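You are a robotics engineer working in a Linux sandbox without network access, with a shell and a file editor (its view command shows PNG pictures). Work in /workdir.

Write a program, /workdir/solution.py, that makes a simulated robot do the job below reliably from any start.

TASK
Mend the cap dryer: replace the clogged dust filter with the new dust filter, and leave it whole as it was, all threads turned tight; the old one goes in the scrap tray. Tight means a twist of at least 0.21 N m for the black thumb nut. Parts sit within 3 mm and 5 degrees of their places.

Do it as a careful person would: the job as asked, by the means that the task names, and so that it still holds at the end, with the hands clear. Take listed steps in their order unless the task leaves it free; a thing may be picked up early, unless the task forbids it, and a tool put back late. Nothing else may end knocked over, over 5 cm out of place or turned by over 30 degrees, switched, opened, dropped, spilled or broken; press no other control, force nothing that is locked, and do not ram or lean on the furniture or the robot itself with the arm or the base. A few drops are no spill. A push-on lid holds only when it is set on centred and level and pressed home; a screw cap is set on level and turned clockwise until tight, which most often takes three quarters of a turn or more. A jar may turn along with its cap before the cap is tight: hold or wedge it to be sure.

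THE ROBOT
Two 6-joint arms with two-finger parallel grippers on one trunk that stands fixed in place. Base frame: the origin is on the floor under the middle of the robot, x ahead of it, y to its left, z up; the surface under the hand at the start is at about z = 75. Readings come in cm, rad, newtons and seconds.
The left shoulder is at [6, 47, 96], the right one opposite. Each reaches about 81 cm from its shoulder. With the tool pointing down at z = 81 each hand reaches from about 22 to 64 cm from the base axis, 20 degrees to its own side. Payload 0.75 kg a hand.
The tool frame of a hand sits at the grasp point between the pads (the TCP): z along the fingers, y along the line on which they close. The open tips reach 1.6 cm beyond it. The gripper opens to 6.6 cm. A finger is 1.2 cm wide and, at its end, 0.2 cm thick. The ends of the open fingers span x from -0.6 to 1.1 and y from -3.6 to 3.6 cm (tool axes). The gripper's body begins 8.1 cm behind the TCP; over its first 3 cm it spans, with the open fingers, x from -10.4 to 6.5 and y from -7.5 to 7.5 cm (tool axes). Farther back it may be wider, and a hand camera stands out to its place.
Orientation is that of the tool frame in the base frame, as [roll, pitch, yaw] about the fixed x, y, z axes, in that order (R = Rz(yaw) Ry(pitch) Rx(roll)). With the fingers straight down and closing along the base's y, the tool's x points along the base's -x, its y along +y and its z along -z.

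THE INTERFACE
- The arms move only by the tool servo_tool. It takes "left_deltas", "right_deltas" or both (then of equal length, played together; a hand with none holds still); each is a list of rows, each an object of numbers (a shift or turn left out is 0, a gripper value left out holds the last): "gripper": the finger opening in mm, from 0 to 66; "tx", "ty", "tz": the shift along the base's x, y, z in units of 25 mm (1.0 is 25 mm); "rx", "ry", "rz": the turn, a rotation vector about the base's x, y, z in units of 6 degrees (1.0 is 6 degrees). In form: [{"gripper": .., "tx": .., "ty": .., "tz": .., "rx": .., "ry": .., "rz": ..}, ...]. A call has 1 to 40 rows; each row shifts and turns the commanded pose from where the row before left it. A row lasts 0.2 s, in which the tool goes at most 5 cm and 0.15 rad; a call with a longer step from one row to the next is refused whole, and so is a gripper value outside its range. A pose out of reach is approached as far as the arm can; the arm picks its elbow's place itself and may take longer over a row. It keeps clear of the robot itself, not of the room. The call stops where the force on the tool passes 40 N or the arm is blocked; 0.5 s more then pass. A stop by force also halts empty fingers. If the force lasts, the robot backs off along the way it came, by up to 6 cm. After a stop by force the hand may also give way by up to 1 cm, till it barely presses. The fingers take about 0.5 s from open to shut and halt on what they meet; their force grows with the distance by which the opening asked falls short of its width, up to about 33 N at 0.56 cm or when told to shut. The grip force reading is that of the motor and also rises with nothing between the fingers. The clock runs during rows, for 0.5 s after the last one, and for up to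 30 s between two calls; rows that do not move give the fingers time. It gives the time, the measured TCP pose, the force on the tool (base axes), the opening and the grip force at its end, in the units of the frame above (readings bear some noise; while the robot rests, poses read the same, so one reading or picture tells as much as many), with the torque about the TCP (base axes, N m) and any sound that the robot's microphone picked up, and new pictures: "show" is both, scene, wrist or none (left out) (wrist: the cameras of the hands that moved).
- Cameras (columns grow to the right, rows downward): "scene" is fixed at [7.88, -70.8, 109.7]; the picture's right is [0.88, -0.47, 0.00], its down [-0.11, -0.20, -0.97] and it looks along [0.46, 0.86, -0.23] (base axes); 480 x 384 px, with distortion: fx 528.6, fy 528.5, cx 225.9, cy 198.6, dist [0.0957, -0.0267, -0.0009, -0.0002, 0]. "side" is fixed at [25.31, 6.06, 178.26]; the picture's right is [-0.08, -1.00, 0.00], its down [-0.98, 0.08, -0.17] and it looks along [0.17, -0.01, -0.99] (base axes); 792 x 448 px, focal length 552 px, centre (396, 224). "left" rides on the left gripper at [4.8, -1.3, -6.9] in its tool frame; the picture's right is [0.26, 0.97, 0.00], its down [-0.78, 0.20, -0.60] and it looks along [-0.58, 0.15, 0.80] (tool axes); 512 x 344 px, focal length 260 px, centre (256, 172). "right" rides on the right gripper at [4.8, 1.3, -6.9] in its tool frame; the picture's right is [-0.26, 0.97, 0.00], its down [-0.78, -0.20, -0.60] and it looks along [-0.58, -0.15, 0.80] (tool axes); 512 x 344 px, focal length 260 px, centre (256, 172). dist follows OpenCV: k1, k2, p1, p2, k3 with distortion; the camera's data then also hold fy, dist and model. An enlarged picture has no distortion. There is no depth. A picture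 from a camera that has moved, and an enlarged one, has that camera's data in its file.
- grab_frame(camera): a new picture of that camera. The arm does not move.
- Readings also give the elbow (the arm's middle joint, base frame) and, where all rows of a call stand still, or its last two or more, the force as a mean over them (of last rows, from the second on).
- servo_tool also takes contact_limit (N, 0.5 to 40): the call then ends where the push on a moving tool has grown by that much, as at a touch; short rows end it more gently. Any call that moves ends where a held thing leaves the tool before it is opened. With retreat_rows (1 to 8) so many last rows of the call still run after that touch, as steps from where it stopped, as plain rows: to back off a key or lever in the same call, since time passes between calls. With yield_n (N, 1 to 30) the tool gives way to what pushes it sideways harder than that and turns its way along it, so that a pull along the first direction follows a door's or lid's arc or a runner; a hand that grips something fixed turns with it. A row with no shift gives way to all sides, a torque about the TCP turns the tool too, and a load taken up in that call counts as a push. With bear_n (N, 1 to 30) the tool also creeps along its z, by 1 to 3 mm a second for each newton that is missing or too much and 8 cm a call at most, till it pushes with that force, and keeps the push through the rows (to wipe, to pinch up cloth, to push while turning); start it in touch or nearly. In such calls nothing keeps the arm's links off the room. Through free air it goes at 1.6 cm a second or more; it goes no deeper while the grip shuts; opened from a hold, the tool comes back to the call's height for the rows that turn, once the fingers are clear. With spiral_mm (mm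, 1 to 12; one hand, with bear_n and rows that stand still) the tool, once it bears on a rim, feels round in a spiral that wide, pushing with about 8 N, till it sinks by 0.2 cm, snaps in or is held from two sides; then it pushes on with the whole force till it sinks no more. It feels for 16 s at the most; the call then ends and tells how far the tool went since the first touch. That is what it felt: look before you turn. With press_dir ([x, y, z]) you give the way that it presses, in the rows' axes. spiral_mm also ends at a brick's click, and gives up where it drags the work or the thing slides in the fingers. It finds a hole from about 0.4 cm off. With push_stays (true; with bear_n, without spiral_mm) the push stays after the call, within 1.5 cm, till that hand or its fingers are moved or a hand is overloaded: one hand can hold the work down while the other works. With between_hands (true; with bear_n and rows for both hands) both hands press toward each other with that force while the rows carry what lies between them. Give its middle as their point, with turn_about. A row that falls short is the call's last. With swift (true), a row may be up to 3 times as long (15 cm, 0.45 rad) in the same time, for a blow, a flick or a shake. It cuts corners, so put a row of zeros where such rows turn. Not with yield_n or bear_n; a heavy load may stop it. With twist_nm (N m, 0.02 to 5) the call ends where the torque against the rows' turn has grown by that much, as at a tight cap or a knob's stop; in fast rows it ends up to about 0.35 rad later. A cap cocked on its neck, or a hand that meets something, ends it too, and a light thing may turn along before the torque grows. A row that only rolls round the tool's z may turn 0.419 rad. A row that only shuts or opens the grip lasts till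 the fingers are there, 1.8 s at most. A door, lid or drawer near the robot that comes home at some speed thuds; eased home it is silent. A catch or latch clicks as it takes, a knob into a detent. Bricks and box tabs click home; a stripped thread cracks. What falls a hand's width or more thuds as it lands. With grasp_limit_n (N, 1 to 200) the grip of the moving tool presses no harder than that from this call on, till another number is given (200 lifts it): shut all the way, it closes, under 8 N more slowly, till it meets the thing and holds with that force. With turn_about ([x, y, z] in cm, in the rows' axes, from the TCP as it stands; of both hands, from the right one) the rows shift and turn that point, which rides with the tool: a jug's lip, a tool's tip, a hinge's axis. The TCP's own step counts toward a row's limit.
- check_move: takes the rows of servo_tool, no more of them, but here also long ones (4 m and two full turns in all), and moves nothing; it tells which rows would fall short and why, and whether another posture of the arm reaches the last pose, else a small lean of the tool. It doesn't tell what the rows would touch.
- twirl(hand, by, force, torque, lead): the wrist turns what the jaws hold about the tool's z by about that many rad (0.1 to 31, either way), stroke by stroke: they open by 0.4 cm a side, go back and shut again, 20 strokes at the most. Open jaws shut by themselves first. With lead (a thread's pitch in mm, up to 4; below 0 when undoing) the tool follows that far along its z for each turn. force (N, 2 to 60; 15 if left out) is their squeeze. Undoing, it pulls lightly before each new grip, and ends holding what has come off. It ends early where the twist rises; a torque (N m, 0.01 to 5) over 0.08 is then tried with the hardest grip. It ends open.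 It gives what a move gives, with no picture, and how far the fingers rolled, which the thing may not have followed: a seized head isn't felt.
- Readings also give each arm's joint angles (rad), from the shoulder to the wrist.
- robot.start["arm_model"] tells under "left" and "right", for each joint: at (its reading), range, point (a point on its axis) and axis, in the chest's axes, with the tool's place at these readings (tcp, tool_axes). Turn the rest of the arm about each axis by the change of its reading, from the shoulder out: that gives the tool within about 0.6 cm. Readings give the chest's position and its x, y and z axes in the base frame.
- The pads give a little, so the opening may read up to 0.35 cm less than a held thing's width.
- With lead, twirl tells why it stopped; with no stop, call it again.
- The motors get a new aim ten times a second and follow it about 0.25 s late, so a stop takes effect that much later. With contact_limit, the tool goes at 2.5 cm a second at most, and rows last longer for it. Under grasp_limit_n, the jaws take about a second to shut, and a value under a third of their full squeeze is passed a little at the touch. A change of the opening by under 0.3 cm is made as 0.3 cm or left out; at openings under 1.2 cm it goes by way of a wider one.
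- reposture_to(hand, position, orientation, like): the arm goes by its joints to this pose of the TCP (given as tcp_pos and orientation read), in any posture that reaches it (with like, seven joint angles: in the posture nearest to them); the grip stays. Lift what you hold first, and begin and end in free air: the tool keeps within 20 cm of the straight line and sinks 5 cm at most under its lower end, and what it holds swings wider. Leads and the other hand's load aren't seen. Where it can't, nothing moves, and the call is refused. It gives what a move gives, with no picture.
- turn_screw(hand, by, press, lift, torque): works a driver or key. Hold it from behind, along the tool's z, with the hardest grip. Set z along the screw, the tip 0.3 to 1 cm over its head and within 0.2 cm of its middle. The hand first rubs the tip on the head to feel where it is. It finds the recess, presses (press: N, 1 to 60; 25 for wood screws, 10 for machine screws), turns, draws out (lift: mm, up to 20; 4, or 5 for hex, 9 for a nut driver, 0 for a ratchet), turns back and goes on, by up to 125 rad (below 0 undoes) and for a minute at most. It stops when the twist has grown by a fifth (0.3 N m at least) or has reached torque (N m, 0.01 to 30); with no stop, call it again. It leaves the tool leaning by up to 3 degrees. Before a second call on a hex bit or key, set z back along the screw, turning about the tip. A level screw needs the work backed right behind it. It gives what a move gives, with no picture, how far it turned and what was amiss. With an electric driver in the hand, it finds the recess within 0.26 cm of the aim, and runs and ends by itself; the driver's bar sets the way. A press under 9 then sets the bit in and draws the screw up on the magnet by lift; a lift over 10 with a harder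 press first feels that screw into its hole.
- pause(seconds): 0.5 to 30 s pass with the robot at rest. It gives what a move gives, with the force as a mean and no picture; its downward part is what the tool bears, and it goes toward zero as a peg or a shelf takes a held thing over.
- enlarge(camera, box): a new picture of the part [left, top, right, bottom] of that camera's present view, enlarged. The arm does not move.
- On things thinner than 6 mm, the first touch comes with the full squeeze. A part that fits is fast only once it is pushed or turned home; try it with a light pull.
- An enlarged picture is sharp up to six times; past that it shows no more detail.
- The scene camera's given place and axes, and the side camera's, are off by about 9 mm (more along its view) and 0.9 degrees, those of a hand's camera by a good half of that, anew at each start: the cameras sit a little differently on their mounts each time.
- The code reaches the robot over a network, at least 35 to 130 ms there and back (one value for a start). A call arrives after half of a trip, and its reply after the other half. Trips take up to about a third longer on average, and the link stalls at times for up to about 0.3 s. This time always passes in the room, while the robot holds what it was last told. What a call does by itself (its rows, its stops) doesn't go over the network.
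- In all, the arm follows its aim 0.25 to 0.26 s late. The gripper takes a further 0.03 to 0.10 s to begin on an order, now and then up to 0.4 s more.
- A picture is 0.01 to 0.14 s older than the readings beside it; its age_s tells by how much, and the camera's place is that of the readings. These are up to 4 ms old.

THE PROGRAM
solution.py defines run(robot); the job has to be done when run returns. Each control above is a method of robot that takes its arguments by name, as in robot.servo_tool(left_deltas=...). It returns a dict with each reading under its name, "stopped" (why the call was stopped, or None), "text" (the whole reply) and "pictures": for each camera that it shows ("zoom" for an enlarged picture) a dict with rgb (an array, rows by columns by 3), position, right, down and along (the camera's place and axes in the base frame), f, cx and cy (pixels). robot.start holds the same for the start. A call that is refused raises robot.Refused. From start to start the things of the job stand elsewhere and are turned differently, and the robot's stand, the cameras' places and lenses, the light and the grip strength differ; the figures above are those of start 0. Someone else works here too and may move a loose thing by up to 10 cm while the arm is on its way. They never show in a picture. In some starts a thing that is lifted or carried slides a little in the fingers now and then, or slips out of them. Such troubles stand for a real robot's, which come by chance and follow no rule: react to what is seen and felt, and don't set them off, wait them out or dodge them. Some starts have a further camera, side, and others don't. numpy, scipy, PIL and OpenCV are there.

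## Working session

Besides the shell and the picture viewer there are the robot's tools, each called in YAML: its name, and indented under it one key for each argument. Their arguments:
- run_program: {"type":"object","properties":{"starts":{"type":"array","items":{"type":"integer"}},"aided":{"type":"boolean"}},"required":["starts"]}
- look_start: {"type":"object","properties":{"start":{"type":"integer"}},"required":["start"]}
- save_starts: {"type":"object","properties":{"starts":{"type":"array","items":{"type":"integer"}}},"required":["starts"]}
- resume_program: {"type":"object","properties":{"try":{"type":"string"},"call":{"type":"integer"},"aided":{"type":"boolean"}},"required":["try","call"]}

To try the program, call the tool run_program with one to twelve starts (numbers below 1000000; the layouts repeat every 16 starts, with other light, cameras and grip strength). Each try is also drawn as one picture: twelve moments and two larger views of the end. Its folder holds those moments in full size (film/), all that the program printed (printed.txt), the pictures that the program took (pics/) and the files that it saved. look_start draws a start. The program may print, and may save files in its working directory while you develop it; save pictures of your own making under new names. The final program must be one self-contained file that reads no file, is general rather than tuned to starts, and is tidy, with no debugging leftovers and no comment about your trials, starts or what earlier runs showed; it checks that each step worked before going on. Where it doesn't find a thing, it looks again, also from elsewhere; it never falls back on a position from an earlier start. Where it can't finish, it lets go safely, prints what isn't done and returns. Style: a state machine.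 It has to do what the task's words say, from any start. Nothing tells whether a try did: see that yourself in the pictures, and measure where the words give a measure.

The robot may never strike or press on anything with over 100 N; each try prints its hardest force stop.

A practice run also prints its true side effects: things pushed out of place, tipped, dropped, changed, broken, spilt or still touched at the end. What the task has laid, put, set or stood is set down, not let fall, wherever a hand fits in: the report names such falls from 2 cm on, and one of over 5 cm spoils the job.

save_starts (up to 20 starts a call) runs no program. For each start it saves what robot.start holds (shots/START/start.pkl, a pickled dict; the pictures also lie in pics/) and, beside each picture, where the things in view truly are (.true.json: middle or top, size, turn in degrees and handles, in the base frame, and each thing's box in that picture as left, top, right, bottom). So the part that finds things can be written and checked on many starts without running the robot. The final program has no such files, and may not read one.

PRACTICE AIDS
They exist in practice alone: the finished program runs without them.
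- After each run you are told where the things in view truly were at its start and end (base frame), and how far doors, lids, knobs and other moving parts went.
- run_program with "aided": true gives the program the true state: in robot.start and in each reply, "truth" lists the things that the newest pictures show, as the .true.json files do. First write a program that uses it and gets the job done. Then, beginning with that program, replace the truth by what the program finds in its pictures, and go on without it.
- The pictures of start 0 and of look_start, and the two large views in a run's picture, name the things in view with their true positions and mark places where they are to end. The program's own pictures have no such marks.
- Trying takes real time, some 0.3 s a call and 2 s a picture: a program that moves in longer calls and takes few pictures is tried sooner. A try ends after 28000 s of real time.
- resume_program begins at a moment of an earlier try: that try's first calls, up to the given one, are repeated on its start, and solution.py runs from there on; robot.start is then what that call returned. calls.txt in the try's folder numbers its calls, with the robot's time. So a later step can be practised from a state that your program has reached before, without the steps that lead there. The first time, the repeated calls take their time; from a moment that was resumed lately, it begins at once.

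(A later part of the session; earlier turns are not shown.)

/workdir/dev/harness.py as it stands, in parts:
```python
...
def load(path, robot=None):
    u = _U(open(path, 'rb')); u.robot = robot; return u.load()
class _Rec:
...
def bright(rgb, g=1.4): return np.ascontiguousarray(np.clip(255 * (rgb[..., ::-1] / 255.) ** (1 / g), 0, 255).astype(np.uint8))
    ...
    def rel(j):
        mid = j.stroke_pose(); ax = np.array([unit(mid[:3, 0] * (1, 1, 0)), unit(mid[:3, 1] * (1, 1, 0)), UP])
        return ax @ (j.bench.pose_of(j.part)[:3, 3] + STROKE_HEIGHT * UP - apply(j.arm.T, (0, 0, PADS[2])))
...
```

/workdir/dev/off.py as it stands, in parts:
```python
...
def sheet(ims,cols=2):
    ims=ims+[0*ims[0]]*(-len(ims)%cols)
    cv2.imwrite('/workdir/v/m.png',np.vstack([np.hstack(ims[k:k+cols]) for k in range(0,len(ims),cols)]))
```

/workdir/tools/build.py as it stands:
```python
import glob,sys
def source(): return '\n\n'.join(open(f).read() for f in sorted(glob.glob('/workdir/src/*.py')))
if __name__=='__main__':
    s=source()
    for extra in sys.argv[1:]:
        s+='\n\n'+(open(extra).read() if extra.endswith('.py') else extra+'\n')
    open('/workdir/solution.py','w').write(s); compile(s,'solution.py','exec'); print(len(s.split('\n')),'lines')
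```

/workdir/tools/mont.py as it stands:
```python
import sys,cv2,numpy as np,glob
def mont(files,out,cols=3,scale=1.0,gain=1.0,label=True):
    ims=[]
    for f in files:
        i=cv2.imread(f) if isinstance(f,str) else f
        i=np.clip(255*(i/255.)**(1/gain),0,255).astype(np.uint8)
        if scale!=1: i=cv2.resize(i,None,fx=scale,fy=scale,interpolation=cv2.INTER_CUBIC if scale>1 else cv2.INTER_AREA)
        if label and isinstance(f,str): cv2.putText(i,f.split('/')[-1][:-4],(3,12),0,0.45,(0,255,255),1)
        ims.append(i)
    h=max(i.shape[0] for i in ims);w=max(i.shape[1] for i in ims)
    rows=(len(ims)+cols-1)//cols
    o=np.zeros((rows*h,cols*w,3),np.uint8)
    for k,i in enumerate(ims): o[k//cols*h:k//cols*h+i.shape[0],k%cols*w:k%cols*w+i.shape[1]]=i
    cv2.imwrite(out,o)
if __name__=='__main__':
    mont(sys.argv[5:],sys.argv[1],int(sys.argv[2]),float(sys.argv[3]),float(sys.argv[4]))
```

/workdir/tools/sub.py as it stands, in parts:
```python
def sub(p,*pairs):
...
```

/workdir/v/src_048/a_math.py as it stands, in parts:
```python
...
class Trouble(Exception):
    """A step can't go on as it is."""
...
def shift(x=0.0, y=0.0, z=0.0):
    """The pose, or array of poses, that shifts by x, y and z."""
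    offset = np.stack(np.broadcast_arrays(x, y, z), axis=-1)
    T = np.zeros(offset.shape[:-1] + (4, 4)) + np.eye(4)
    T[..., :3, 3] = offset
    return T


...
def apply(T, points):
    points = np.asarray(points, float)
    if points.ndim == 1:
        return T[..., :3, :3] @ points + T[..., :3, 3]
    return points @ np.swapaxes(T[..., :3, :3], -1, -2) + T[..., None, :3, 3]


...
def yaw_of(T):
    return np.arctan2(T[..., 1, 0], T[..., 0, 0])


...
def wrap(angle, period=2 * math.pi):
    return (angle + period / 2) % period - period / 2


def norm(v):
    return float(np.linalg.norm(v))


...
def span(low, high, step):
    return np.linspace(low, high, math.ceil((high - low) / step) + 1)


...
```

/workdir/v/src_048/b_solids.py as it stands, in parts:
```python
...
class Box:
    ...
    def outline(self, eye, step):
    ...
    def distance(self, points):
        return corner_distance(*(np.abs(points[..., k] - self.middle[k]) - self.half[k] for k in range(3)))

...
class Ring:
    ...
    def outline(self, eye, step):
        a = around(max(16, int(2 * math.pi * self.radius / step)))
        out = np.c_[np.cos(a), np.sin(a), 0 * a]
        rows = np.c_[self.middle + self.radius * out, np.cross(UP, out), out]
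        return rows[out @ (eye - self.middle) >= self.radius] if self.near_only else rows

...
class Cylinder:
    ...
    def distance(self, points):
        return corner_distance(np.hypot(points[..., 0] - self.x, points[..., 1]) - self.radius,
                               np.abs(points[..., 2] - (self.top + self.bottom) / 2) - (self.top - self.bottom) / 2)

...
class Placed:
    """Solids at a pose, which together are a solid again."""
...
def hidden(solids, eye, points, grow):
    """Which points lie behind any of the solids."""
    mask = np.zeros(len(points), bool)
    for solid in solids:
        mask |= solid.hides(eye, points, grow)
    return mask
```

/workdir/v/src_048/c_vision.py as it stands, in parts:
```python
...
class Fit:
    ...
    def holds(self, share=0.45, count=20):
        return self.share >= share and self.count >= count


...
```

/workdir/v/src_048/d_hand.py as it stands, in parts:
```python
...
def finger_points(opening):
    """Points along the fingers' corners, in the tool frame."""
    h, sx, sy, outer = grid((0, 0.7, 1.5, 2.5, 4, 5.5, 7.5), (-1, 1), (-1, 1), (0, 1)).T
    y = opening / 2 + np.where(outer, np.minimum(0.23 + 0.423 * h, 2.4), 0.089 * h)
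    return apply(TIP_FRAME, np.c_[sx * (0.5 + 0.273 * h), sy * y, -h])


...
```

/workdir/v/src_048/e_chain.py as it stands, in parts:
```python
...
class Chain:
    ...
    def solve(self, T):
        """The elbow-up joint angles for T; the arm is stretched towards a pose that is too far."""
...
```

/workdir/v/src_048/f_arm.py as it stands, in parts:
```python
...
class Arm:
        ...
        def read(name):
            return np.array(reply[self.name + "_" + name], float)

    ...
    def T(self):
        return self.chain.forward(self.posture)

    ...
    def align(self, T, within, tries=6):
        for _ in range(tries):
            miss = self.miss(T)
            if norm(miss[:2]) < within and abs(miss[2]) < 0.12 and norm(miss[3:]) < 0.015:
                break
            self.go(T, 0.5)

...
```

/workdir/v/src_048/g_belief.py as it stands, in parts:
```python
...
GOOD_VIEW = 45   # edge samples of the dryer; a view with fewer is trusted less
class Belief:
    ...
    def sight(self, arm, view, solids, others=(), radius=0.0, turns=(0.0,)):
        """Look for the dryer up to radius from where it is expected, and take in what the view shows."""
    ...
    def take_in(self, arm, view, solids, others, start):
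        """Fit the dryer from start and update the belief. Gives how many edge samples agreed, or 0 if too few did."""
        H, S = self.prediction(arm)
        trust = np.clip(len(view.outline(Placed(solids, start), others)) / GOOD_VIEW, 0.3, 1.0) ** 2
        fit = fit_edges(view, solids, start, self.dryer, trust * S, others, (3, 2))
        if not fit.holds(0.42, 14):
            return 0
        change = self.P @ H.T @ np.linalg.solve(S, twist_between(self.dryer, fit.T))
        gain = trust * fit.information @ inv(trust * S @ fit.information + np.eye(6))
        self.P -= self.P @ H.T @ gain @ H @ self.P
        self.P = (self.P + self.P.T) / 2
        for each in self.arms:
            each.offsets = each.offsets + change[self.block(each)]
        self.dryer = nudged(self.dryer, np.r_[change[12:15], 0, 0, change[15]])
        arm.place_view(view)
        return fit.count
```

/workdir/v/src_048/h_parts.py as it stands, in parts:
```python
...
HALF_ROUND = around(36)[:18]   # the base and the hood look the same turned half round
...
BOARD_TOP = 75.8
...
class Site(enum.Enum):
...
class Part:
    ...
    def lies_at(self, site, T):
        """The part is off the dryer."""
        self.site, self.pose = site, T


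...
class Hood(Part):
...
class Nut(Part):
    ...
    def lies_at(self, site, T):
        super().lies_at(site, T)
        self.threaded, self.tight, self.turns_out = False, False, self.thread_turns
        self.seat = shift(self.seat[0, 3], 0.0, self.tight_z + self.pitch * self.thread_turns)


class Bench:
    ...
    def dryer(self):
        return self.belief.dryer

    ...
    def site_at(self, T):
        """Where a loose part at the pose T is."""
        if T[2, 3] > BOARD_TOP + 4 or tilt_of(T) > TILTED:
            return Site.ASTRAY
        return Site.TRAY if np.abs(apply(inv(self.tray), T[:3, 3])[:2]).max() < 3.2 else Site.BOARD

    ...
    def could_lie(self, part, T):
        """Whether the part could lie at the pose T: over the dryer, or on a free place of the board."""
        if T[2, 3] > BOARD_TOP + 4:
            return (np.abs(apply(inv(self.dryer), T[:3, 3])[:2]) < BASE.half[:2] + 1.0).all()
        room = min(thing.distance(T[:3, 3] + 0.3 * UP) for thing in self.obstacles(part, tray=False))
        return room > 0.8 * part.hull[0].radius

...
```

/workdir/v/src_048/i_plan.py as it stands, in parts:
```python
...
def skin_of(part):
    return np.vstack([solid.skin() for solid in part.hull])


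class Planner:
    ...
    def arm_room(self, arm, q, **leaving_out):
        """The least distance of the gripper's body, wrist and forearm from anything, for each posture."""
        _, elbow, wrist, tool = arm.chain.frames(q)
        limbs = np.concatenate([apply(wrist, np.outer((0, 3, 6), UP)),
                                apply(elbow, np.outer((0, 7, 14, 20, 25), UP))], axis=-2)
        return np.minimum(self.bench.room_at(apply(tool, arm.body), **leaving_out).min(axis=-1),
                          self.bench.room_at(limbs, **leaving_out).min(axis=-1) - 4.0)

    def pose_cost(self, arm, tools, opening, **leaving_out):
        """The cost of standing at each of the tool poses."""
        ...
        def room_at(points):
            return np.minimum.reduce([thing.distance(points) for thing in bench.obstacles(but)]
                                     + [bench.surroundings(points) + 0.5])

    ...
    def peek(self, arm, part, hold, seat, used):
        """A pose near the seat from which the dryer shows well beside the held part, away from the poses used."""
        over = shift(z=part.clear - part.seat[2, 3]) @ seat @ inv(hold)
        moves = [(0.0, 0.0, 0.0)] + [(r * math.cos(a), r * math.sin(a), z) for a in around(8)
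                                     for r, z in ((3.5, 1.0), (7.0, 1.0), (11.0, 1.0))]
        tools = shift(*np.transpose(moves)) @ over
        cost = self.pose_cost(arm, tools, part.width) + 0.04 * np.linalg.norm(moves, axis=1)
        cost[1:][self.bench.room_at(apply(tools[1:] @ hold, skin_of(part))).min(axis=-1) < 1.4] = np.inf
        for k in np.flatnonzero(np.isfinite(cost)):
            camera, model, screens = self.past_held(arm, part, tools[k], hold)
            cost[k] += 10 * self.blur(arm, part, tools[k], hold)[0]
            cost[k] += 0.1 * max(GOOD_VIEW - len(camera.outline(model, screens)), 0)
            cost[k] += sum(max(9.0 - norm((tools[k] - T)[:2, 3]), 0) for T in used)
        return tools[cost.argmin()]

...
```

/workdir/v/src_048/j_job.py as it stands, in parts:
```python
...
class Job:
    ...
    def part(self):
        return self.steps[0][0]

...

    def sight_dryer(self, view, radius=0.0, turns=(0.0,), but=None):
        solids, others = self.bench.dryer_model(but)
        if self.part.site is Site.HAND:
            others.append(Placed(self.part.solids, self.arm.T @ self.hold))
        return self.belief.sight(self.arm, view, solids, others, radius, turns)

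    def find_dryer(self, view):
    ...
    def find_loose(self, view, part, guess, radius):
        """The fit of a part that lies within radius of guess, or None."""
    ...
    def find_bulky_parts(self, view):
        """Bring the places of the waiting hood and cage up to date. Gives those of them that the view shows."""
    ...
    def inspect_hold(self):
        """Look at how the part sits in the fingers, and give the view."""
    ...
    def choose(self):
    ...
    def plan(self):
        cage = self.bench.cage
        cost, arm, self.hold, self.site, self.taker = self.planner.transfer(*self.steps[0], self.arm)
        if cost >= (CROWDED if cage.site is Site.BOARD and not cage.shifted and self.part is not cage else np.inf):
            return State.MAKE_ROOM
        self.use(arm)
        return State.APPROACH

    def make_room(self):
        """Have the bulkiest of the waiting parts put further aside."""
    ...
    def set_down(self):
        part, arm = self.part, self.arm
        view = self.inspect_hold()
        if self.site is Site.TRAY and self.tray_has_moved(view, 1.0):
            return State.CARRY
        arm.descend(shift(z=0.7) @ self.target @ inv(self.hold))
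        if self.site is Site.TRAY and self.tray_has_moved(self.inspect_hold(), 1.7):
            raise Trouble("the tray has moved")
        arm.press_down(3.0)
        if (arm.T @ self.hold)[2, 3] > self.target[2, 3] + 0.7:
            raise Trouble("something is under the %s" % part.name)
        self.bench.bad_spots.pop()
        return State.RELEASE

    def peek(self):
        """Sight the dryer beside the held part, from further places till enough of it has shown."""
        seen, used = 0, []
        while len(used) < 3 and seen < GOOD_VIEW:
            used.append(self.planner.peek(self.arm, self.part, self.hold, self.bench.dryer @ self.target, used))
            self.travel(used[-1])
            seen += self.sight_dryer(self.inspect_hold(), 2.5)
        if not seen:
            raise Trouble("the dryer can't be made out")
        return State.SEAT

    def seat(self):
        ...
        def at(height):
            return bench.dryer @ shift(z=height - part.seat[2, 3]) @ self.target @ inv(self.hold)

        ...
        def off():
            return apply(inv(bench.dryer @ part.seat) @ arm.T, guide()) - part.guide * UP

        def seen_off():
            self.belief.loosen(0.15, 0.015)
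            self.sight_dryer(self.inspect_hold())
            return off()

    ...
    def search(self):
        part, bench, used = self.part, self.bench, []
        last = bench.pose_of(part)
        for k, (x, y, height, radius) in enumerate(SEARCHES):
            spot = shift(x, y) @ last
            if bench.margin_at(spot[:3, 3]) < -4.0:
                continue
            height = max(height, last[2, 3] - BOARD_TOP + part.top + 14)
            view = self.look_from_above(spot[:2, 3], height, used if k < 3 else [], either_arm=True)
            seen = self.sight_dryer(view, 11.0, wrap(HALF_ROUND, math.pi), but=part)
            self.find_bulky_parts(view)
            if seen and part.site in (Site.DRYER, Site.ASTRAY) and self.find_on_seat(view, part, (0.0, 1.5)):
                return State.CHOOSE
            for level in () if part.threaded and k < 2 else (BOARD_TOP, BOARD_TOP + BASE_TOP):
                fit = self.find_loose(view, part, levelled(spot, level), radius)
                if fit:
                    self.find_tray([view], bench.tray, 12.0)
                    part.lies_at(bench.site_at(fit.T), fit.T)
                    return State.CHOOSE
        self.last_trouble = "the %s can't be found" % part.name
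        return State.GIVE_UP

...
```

```bash
cd /workdir && pkill -f dev/mc.py; cat /tmp/mc1.txt | tail -4; cat tools/sub.py; python3 - <<'E'
import sys; sys.path.insert(0,'tools')
from sub import sub
sub('src/i_plan.py',
('''        tools = shift(*np.transpose(moves)) @ over
        cost = self.pose_cost(arm, tools, part.width) + 0.04 * np.linalg.norm(moves, axis=1)
        cost[1:][self.bench.room_at(apply(tools[1:] @ hold, skin_of(part))).min(axis=-1) < 1.4] = np.inf
''','''        tools = shift(*np.transpose(moves)) @ over
        cost = self.pose_cost(arm, tools, part.width) + 0.04 * np.linalg.norm(moves, axis=1)
        points = np.vstack([finger_points(part.width), apply(hold, skin_of(part))])
        for share in span(0.2, 1.0, 0.1):   # the hand goes straight on to the seat
            way = shift(*share * np.transpose(moves[1:])) @ over
            room = np.minimum(self.bench.room_at(apply(way, points)).min(axis=-1),
                              self.arm_room(arm, arm.chain.solve(way)) + 0.9)
            cost[1:][room < 0.9 + 0.5 * share] = np.inf
'''))
sub('src/j_job.py',
('''    def sight_dryer(self, view, radius=0.0, turns=(0.0,), but=None):
''','''    def sight_dryer(self, view, radius=0.0, turns=(0.0,), but=None, insist=False):
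        """Gives how many edge samples of the dryer showed. With insist, it has to show unless it is mostly hidden."""
'''),
('''        return self.belief.sight(self.arm, view, solids, others, radius, turns)
''','''        seen = self.belief.sight(self.arm, view, solids, others, radius, turns)
        if insist and not seen and len(view.outline(Placed(solids, self.bench.dryer), others)) > 1.3 * GOOD_VIEW:
            raise Trouble("the dryer isn't where it was")
        return seen
'''),
('''            seen += self.sight_dryer(self.inspect_hold(), 2.5)
        if not seen:
''','''            view = self.inspect_hold()
            seen += self.sight_dryer(view, 2.5) or self.sight_dryer(view, 11.0, Hood.turns)
        if seen < 20:
'''),
('''            self.sight_dryer(self.inspect_hold())
            return off()''','''            self.sight_dryer(self.inspect_hold(), insist=True)
            return off()'''),
('''        self.sight_dryer(self.inspect_hold())
        arm.align(at(part.entry + 0.4), 0.2, 2)''','''        self.sight_dryer(self.inspect_hold(), insist=True)
        arm.align(at(part.entry + 0.4), 0.2, 2)'''),
('''self.sight_dryer(view, 11.0, wrap(HALF_ROUND, math.pi), but=part)''','''self.sight_dryer(view, 11.0, Hood.turns, but=part)'''),
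)
E
cat > /tmp/p2.py <<'E'
exec(open('/workdir/dev/off.py').read())
import re
# new peek choice against the old one, and wide search on the pushed dryer
for n in (922,928,937):
    v,j=load('/workdir/runs/048_start177/v%04d.pkl'%n); j.inspect_hold=lambda:v
    t=time.time(); s=j.sight_dryer(v,11.0,Hood.turns); print(n,s,j.bench.dryer[:3,3],np.degrees(yaw_of(j.bench.dryer)),time.time()-t)
for run in ['048_start177','048_start165','048_start172','048_start173','048_start174','048_start178','047_start166']:
    L=[re.match(r'(\d+) t=\d+ real=\d+ (\w+) (.*)',l) for l in open(f'/workdir/runs/{run}/log.txt')]; L=[(int(m[1]),m[2],m[3][:10]) for m in L if m]
    for k,(n,s,p) in enumerate(L):
        if s=='PEEK' and L[k+1][1]=='SEAT':
            j=load(f'/workdir/runs/{run}/s%04d.pkl'%L[k+1][0]); part=j.part; seat=j.bench.dryer@j.target
            over=shift(z=part.clear-part.seat[2,3])@seat@inv(j.hold)
            t=time.time(); T=j.planner.peek(j.arm,part,j.hold,seat,[]); t=time.time()-t
            pts=np.vstack([finger_points(part.width),apply(j.hold,skin_of(part))])
            path=j.arm.chain.path(j.arm.posture,j.arm.chain.solve(over),0.5)
            print(run,n,p,'old',(j.arm.T-over)[:3,3].round(0),'room %.1f'%j.bench.room_at(apply(path,pts)).min(),'new',(T-over)[:3,3].round(0),'%.1fs'%t)
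E
python3 /tmp/p2.py
```

```text
seed 21 layout 5 ok 132s []
seed 22 layout 6 ok 88s []
seed 23 layout 7 ok 172s []
seed 24 layout 8 ok 119s []
def sub(p,*pairs):
    p='/workdir/'+p; s=open(p).read()
    for a,b in pairs:
        if isinstance(a,tuple):
            i=s.index(a[0]); j=s.index(a[1],i); s=s[:i]+b+s[j:]
        else:
            assert s.count(a)==1,(p,a,s.count(a)); s=s.replace(a,b)
    open(p,'w').write(s)
922 65 [56.07  5.07 75.95] 92.97112317491819 12.754385471343994
928 0 [46.43 12.79 75.95] 96.42890820783737 8.637453317642212
937 88 [55.77  5.68 75.96] 95.78614709073324 12.499544620513916
048_start177 554 new dust f old [ 0. -0. -0.] room 2.6 new [0. 0. 0.] 0.5s
048_start177 602 charcoal f old [3. 2. 1.] room 2.2 new [2. 2. 1.] 0.5s
048_start177 648 filter gua old [-0. -0.  0.] room 2.0 new [0. 0. 0.] 0.5s
048_start177 687 air hood  old [-3.  0.  1.] room 1.3 new [-4.  0.  1.] 0.6s
048_start177 731 second thu old [-0.  0. -0.] room 1.6 new [0. 0. 0.] 0.6s
048_start177 891 first thum old [-8.  8.  1.] room -0.9 new [-2. -2.  1.] 0.4s
048_start177 919 first thum old [10.  8.  2.] room 1.2 new [0. 0. 0.] 0.5s
048_start165 504 new dust f old [ 0. -0. -0.] room 2.7 new [0. 0. 0.] 0.5s
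048_start165 550 charcoal f old [ 0. -0. -0.] room 2.2 new [0. 0. 0.] 0.6s
048_start165 591 filter gua old [-3. -0.  1.] room 2.0 new [-4.  0.  1.] 0.6s
048_start165 631 air hood  old [8. 8. 1.] room 1.3 new [-7.  0.  1.] 0.5s
048_start165 680 second thu old [-0. -0. -0.] room 1.4 new [0. 0. 0.] 0.6s
048_start165 1042 first thum old [0. 1. 0.] room 1.0 new [0. 0. 0.] 0.5s
048_start165 1216 dome cage  old [ 0. 11.  1.] room 2.0 new [ 0. 11.  1.] 0.6s
048_start172 491 new dust f old [-0. -0.  0.] room 2.8 new [0. 0. 0.] 0.5s
048_start172 540 charcoal f old [0. 4. 1.] room 2.3 new [0. 4. 1.] 0.6s
048_start172 600 filter gua old [ 5. -5.  1.] room 2.0 new [ 5. -5.  1.] 0.6s
048_start172 638 air hood  old [-0.  7.  1.] room 1.3 new [-5. -5.  1.] 0.6s
048_start172 688 second thu old [ 0.  0. -0.] room 1.6 new [0. 0. 0.] 0.5s
048_start172 1030 first thum old [-0.  0. -0.] room 1.3 new [0. 0. 0.] 0.6s
048_start172 1207 dome cage  old [-11.   0.   1.] room 2.1 new [11.  0.  1.] 0.9s
048_start173 472 new dust f old [ 0. -0.  0.] room 2.8 new [0. 0. 0.] 0.7s
048_start173 519 charcoal f old [ 0. -0.  0.] room 2.3 new [0. 0. 0.] 0.7s
048_start173 563 filter gua old [-11.   0.   1.] room 1.7 new [-2.  2.  1.] 0.8s
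048_start173 613 air hood  old [  0. -11.   1.] room 1.3 new [0. 0. 0.] 0.8s
048_start173 659 second thu old [-0.  0. -0.] room 1.5 new [0. 0. 0.] 0.6s
048_start173 817 first thum old [-7.  1.  1.] room 0.2 new [4. 0. 1.] 0.5s
048_start173 975 dome cage  old [-11.  -0.   0.] room 1.5 new [-11.   0.   1.] 1.0s
048_start174 486 new dust f old [ 0. -0.  0.] room 2.8 new [0. 0. 0.] 0.6s
048_start174 532 charcoal f old [0. 0. 0.] room 2.3 new [0. 0. 0.] 0.6s
048_start174 581 filter gua old [-0.  3.  1.] room 2.0 new [0. 4. 1.] 0.6s
048_start174 627 air hood  old [-0. 11.  1.] room 1.3 new [-4.  0.  1.] 0.8s
048_start174 677 second thu old [-0.  0.  0.] room 1.5 new [0. 0. 0.] 0.6s
048_start174 865 first thum old [ 0. -0. -0.] room 1.5 new [0. 0. 0.] 0.6s
048_start174 1015 dome cage  old [-11.   0.   1.] room 1.9 new [-11.   0.   1.] 0.8s
048_start174 1078 dome cage  old [ -0. -11.   1.] room 2.0 new [ -0. -11.   1.] 0.7s
048_start178 539 new dust f old [ 0. -0. -0.] room 2.4 new [0. 0. 0.] 0.5s
048_start178 586 charcoal f old [-3.  3.  0.] room 1.7 new [-2.  2.  1.] 0.6s
048_start178 632 filter gua old [ 0. -0. -0.] room 1.7 new [0. 0. 0.] 0.6s
048_start178 669 air hood  old [-2.  3.  1.] room 1.3 new [-2.  2.  1.] 0.6s
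048_start178 717 second thu old [ 0.  0. -0.] room 1.5 new [0. 0. 0.] 0.6s
048_start178 922 first thum old [ 0. -0. -0.] room 1.6 new [0. 0. 0.] 0.5s
048_start178 1145 dome cage  old [-8.  7.  0.] room 1.6 new [-8.  8.  1.] 0.6s
048_start178 1195 dome cage  old [-11.  -0.   1.] room 1.7 new [-11.   0.   1.] 0.7s
048_start178 1262 dome cage  old [-11.  -0.   1.] room 1.8 new [-11.   0.   1.] 0.7s
047_start166 656 new dust f old [ 0. -0.  0.] room 2.8 new [0. 0. 0.] 0.5s
047_start166 701 charcoal f old [-0. -0.  0.] room 2.3 new [0. 0. 0.] 0.6s
047_start166 751 filter gua old [ 0. -0.  0.] room 2.0 new [0. 0. 0.] 0.5s
047_start166 792 air hood  old [-0.  7.  1.] room 1.3 new [-4.  0.  1.] 0.6s
047_start166 853 second thu old [-0.  0. -0.] room 1.5 new [0. 0. 0.] 0.7s
047_start166 1097 first thum old [-3. -0.  1.] room 2.1 new [-4.  0.  1.] 0.6s
047_start166 1513 dome cage  old [-7. -7.  1.] room 2.2 new [-8. -8.  1.] 0.7s
```

```bash
cd /workdir && cat > /tmp/p3.py <<'E'
import re,glob,collections
n=0
for f in sorted(glob.glob('/workdir/runs/04[3-8]_*/log.txt')):
    run=f.split('/')[-2]; state=None
    for l in open(f):
        m=re.match(r'(\d+) t=\d+ real=\d+ (\w+) (.{0,12})',l)
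        if m: state,part=m[2],m[3]; continue
        m=re.match(r'\s+(\d+) sight ok ([\d.]+)/(\d+) (tool rel.*) dryer',l)
        if m:
            n+=1
            if int(m[3])*(float(m[2])-.25)<9: print(run,m[1],state,part,m[2],m[3],m[4])
print(n)
E
python3 /tmp/p3.py
```

```text
043_start134 1069 SEAT air hood  0.69 20 tool rel [0.11 0.12 0.41] [-0.2 -0.3 -0.9]
043_start134 1138 SEAT air hood  0.63 19 tool rel [0.07 0.08 0.25] [-0.1 -0.1 -0.4]
048_start173 625 PEEK air hood  0.47 25 tool rel [-0.03  0.01  0.04] [0.  0.1 0.1]
048_start177 937 PEEK first thumb  0.52 14 tool rel [ 0.72 -2.26  0.83] [-3.3  0.7  3.9]
1686
```

```bash
cd /workdir && python3 - <<'E'
import sys; sys.path.insert(0,'tools')
from sub import sub
sub('src/j_job.py',
('''            view = self.inspect_hold()
            seen += self.sight_dryer(view, 2.5) or self.sight_dryer(view, 11.0, Hood.turns)
        if seen < 20:
''','''            seen += self.sight_dryer(self.inspect_hold(), 2.5)
        if not seen:
'''))
sub('src/g_belief.py',
('''        if not fit.holds(0.42, 14):
''','''        if not fit.holds(0.42, 14) or fit.merit < 6:
'''))
E
grep -h '!!!!!!' runs/04[0-8]_*/log.txt | sed 's/.*!!!!!! //' | sed 's/first \|second //' | sort | uniq -c | sort -rn | head -40
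```

```text
     16 the thumb nut isn't where it was
     13 no arm can move the clogged dust filter
      8 the dryer can't be made out
      4 the thumb nut doesn't show on its seat
      4 the air hood doesn't find its seat
      3 the thumb nut has slid off its seat
      3 something is under the clogged dust filter
      2 the thumb nut isn't in the fingers
      2 the thumb nut doesn't show on its stud
      2 the thumb nut doesn't find its seat
      2 the thumb nut can't be found
      2 the filter guard isn't where it was
      2 the dryer, the new filter or the tray can't be found
      2 stopped in row 3 (left hand): the held thing left the tool; the commanded pose is now the measured one
      2 something is under the right hand
      2 no arm can move the thumb nut
      1 the new dust filter isn't where it was
      1 the air hood isn't where it was
      1 the air hood has slid off its seat
      1 stopped in row 6 (left hand): the held thing left the tool; the commanded pose is now the measured one
      1 stopped in row 2 (left hand): the force on the tool passed its limit at 40 N (the readings are from after the stop); the commanded pose is now the measured one
      1 stopped in row 1 (right hand): the held thing left the tool; the commanded pose is now the measured one
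      1 row 1 steps farther than a row can; nothing moved
```

```bash
cd /workdir && python3 tools/build.py dev/harness.py "STOP=lambda j: j.troubles>12" && rm -rf v/src_049 && cp -r src v/src_049 && cat > /tmp/p4.py <<'E'
exec(open('/workdir/dev/off.py').read())
ims=[]
for n in (960,967,989,992):
    v,j=load('/workdir/runs/048_start177/v%04d.pkl'%n)
    im=bright(v.rgb,1.6); ims.append(cv2.resize(im,None,fx=1.4,fy=1.4,interpolation=cv2.INTER_CUBIC))
sheet(ims)
E
python3 /tmp/p4.py
```

```text
2403 lines
```

View /workdir/v/m.png

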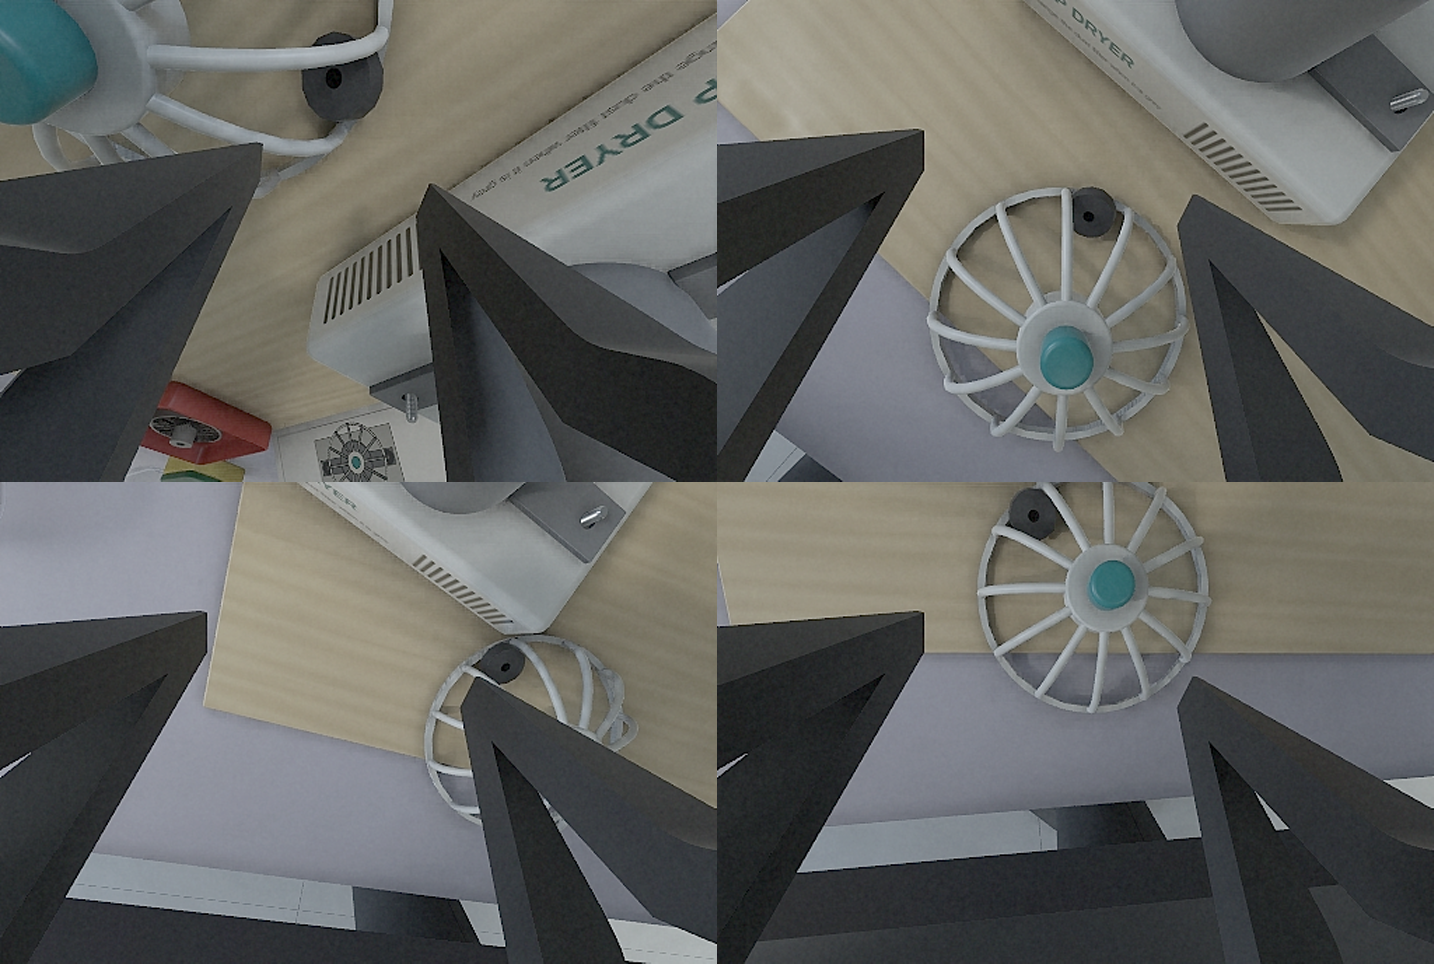

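```bash
cd /workdir && python3 - <<'E'
import sys; sys.path.insert(0,'tools')
from sub import sub
sub('src/h_parts.py',
('''        """Whether the part could lie at the pose T: over the dryer, or on a free place of the board."""
''','''        """Whether the part could lie at the pose T: over the dryer, on a free place of the board or under the cage."""
'''),
('''        room = min(thing.distance(''','''        if isinstance(part, Nut) and self.cage.site is Site.BOARD and 2.5 < norm((T - self.cage.pose)[:2, 3]) < 7.0:
            return True
        room = min(thing.distance('''))
E
cat > /tmp/p5.py <<'E'
exec(open('/workdir/dev/off.py').read())
v,j=load('/workdir/runs/048_start177/v0992.pkl'); b=j.bench
j.find_bulky_parts(v)
fit=j.find_loose(v,j.part,shift(32.4,4.6,BOARD_TOP),12.0); print(fit and (fit.T[:3,3],fit.share,fit.count))
j.part.lies_at(b.site_at(fit.T),fit.T)
for a in j.arms: a.robot=None
j.use=lambda arm: setattr(j,'arm',arm)
s=j.choose(); print(s); s=j.plan(); print(s)
s=j.make_room(); print(s,j.part.name); s=j.plan(); print(s,j.arm.name,j.site)
E
python3 /tmp/p5.py;  python3 tools/build.py dev/harness.py "STOP=lambda j: j.troubles>12" && rm -rf v/src_049 && cp -r src v/src_049
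```

```text
(array([41.75,  7.22, 75.75]), 0.8181818181818182, 27)
State.LOOK_ROUND
State.MAKE_ROOM
State.PLAN dome cage
State.APPROACH left Site.BOARD
2405 lines
```

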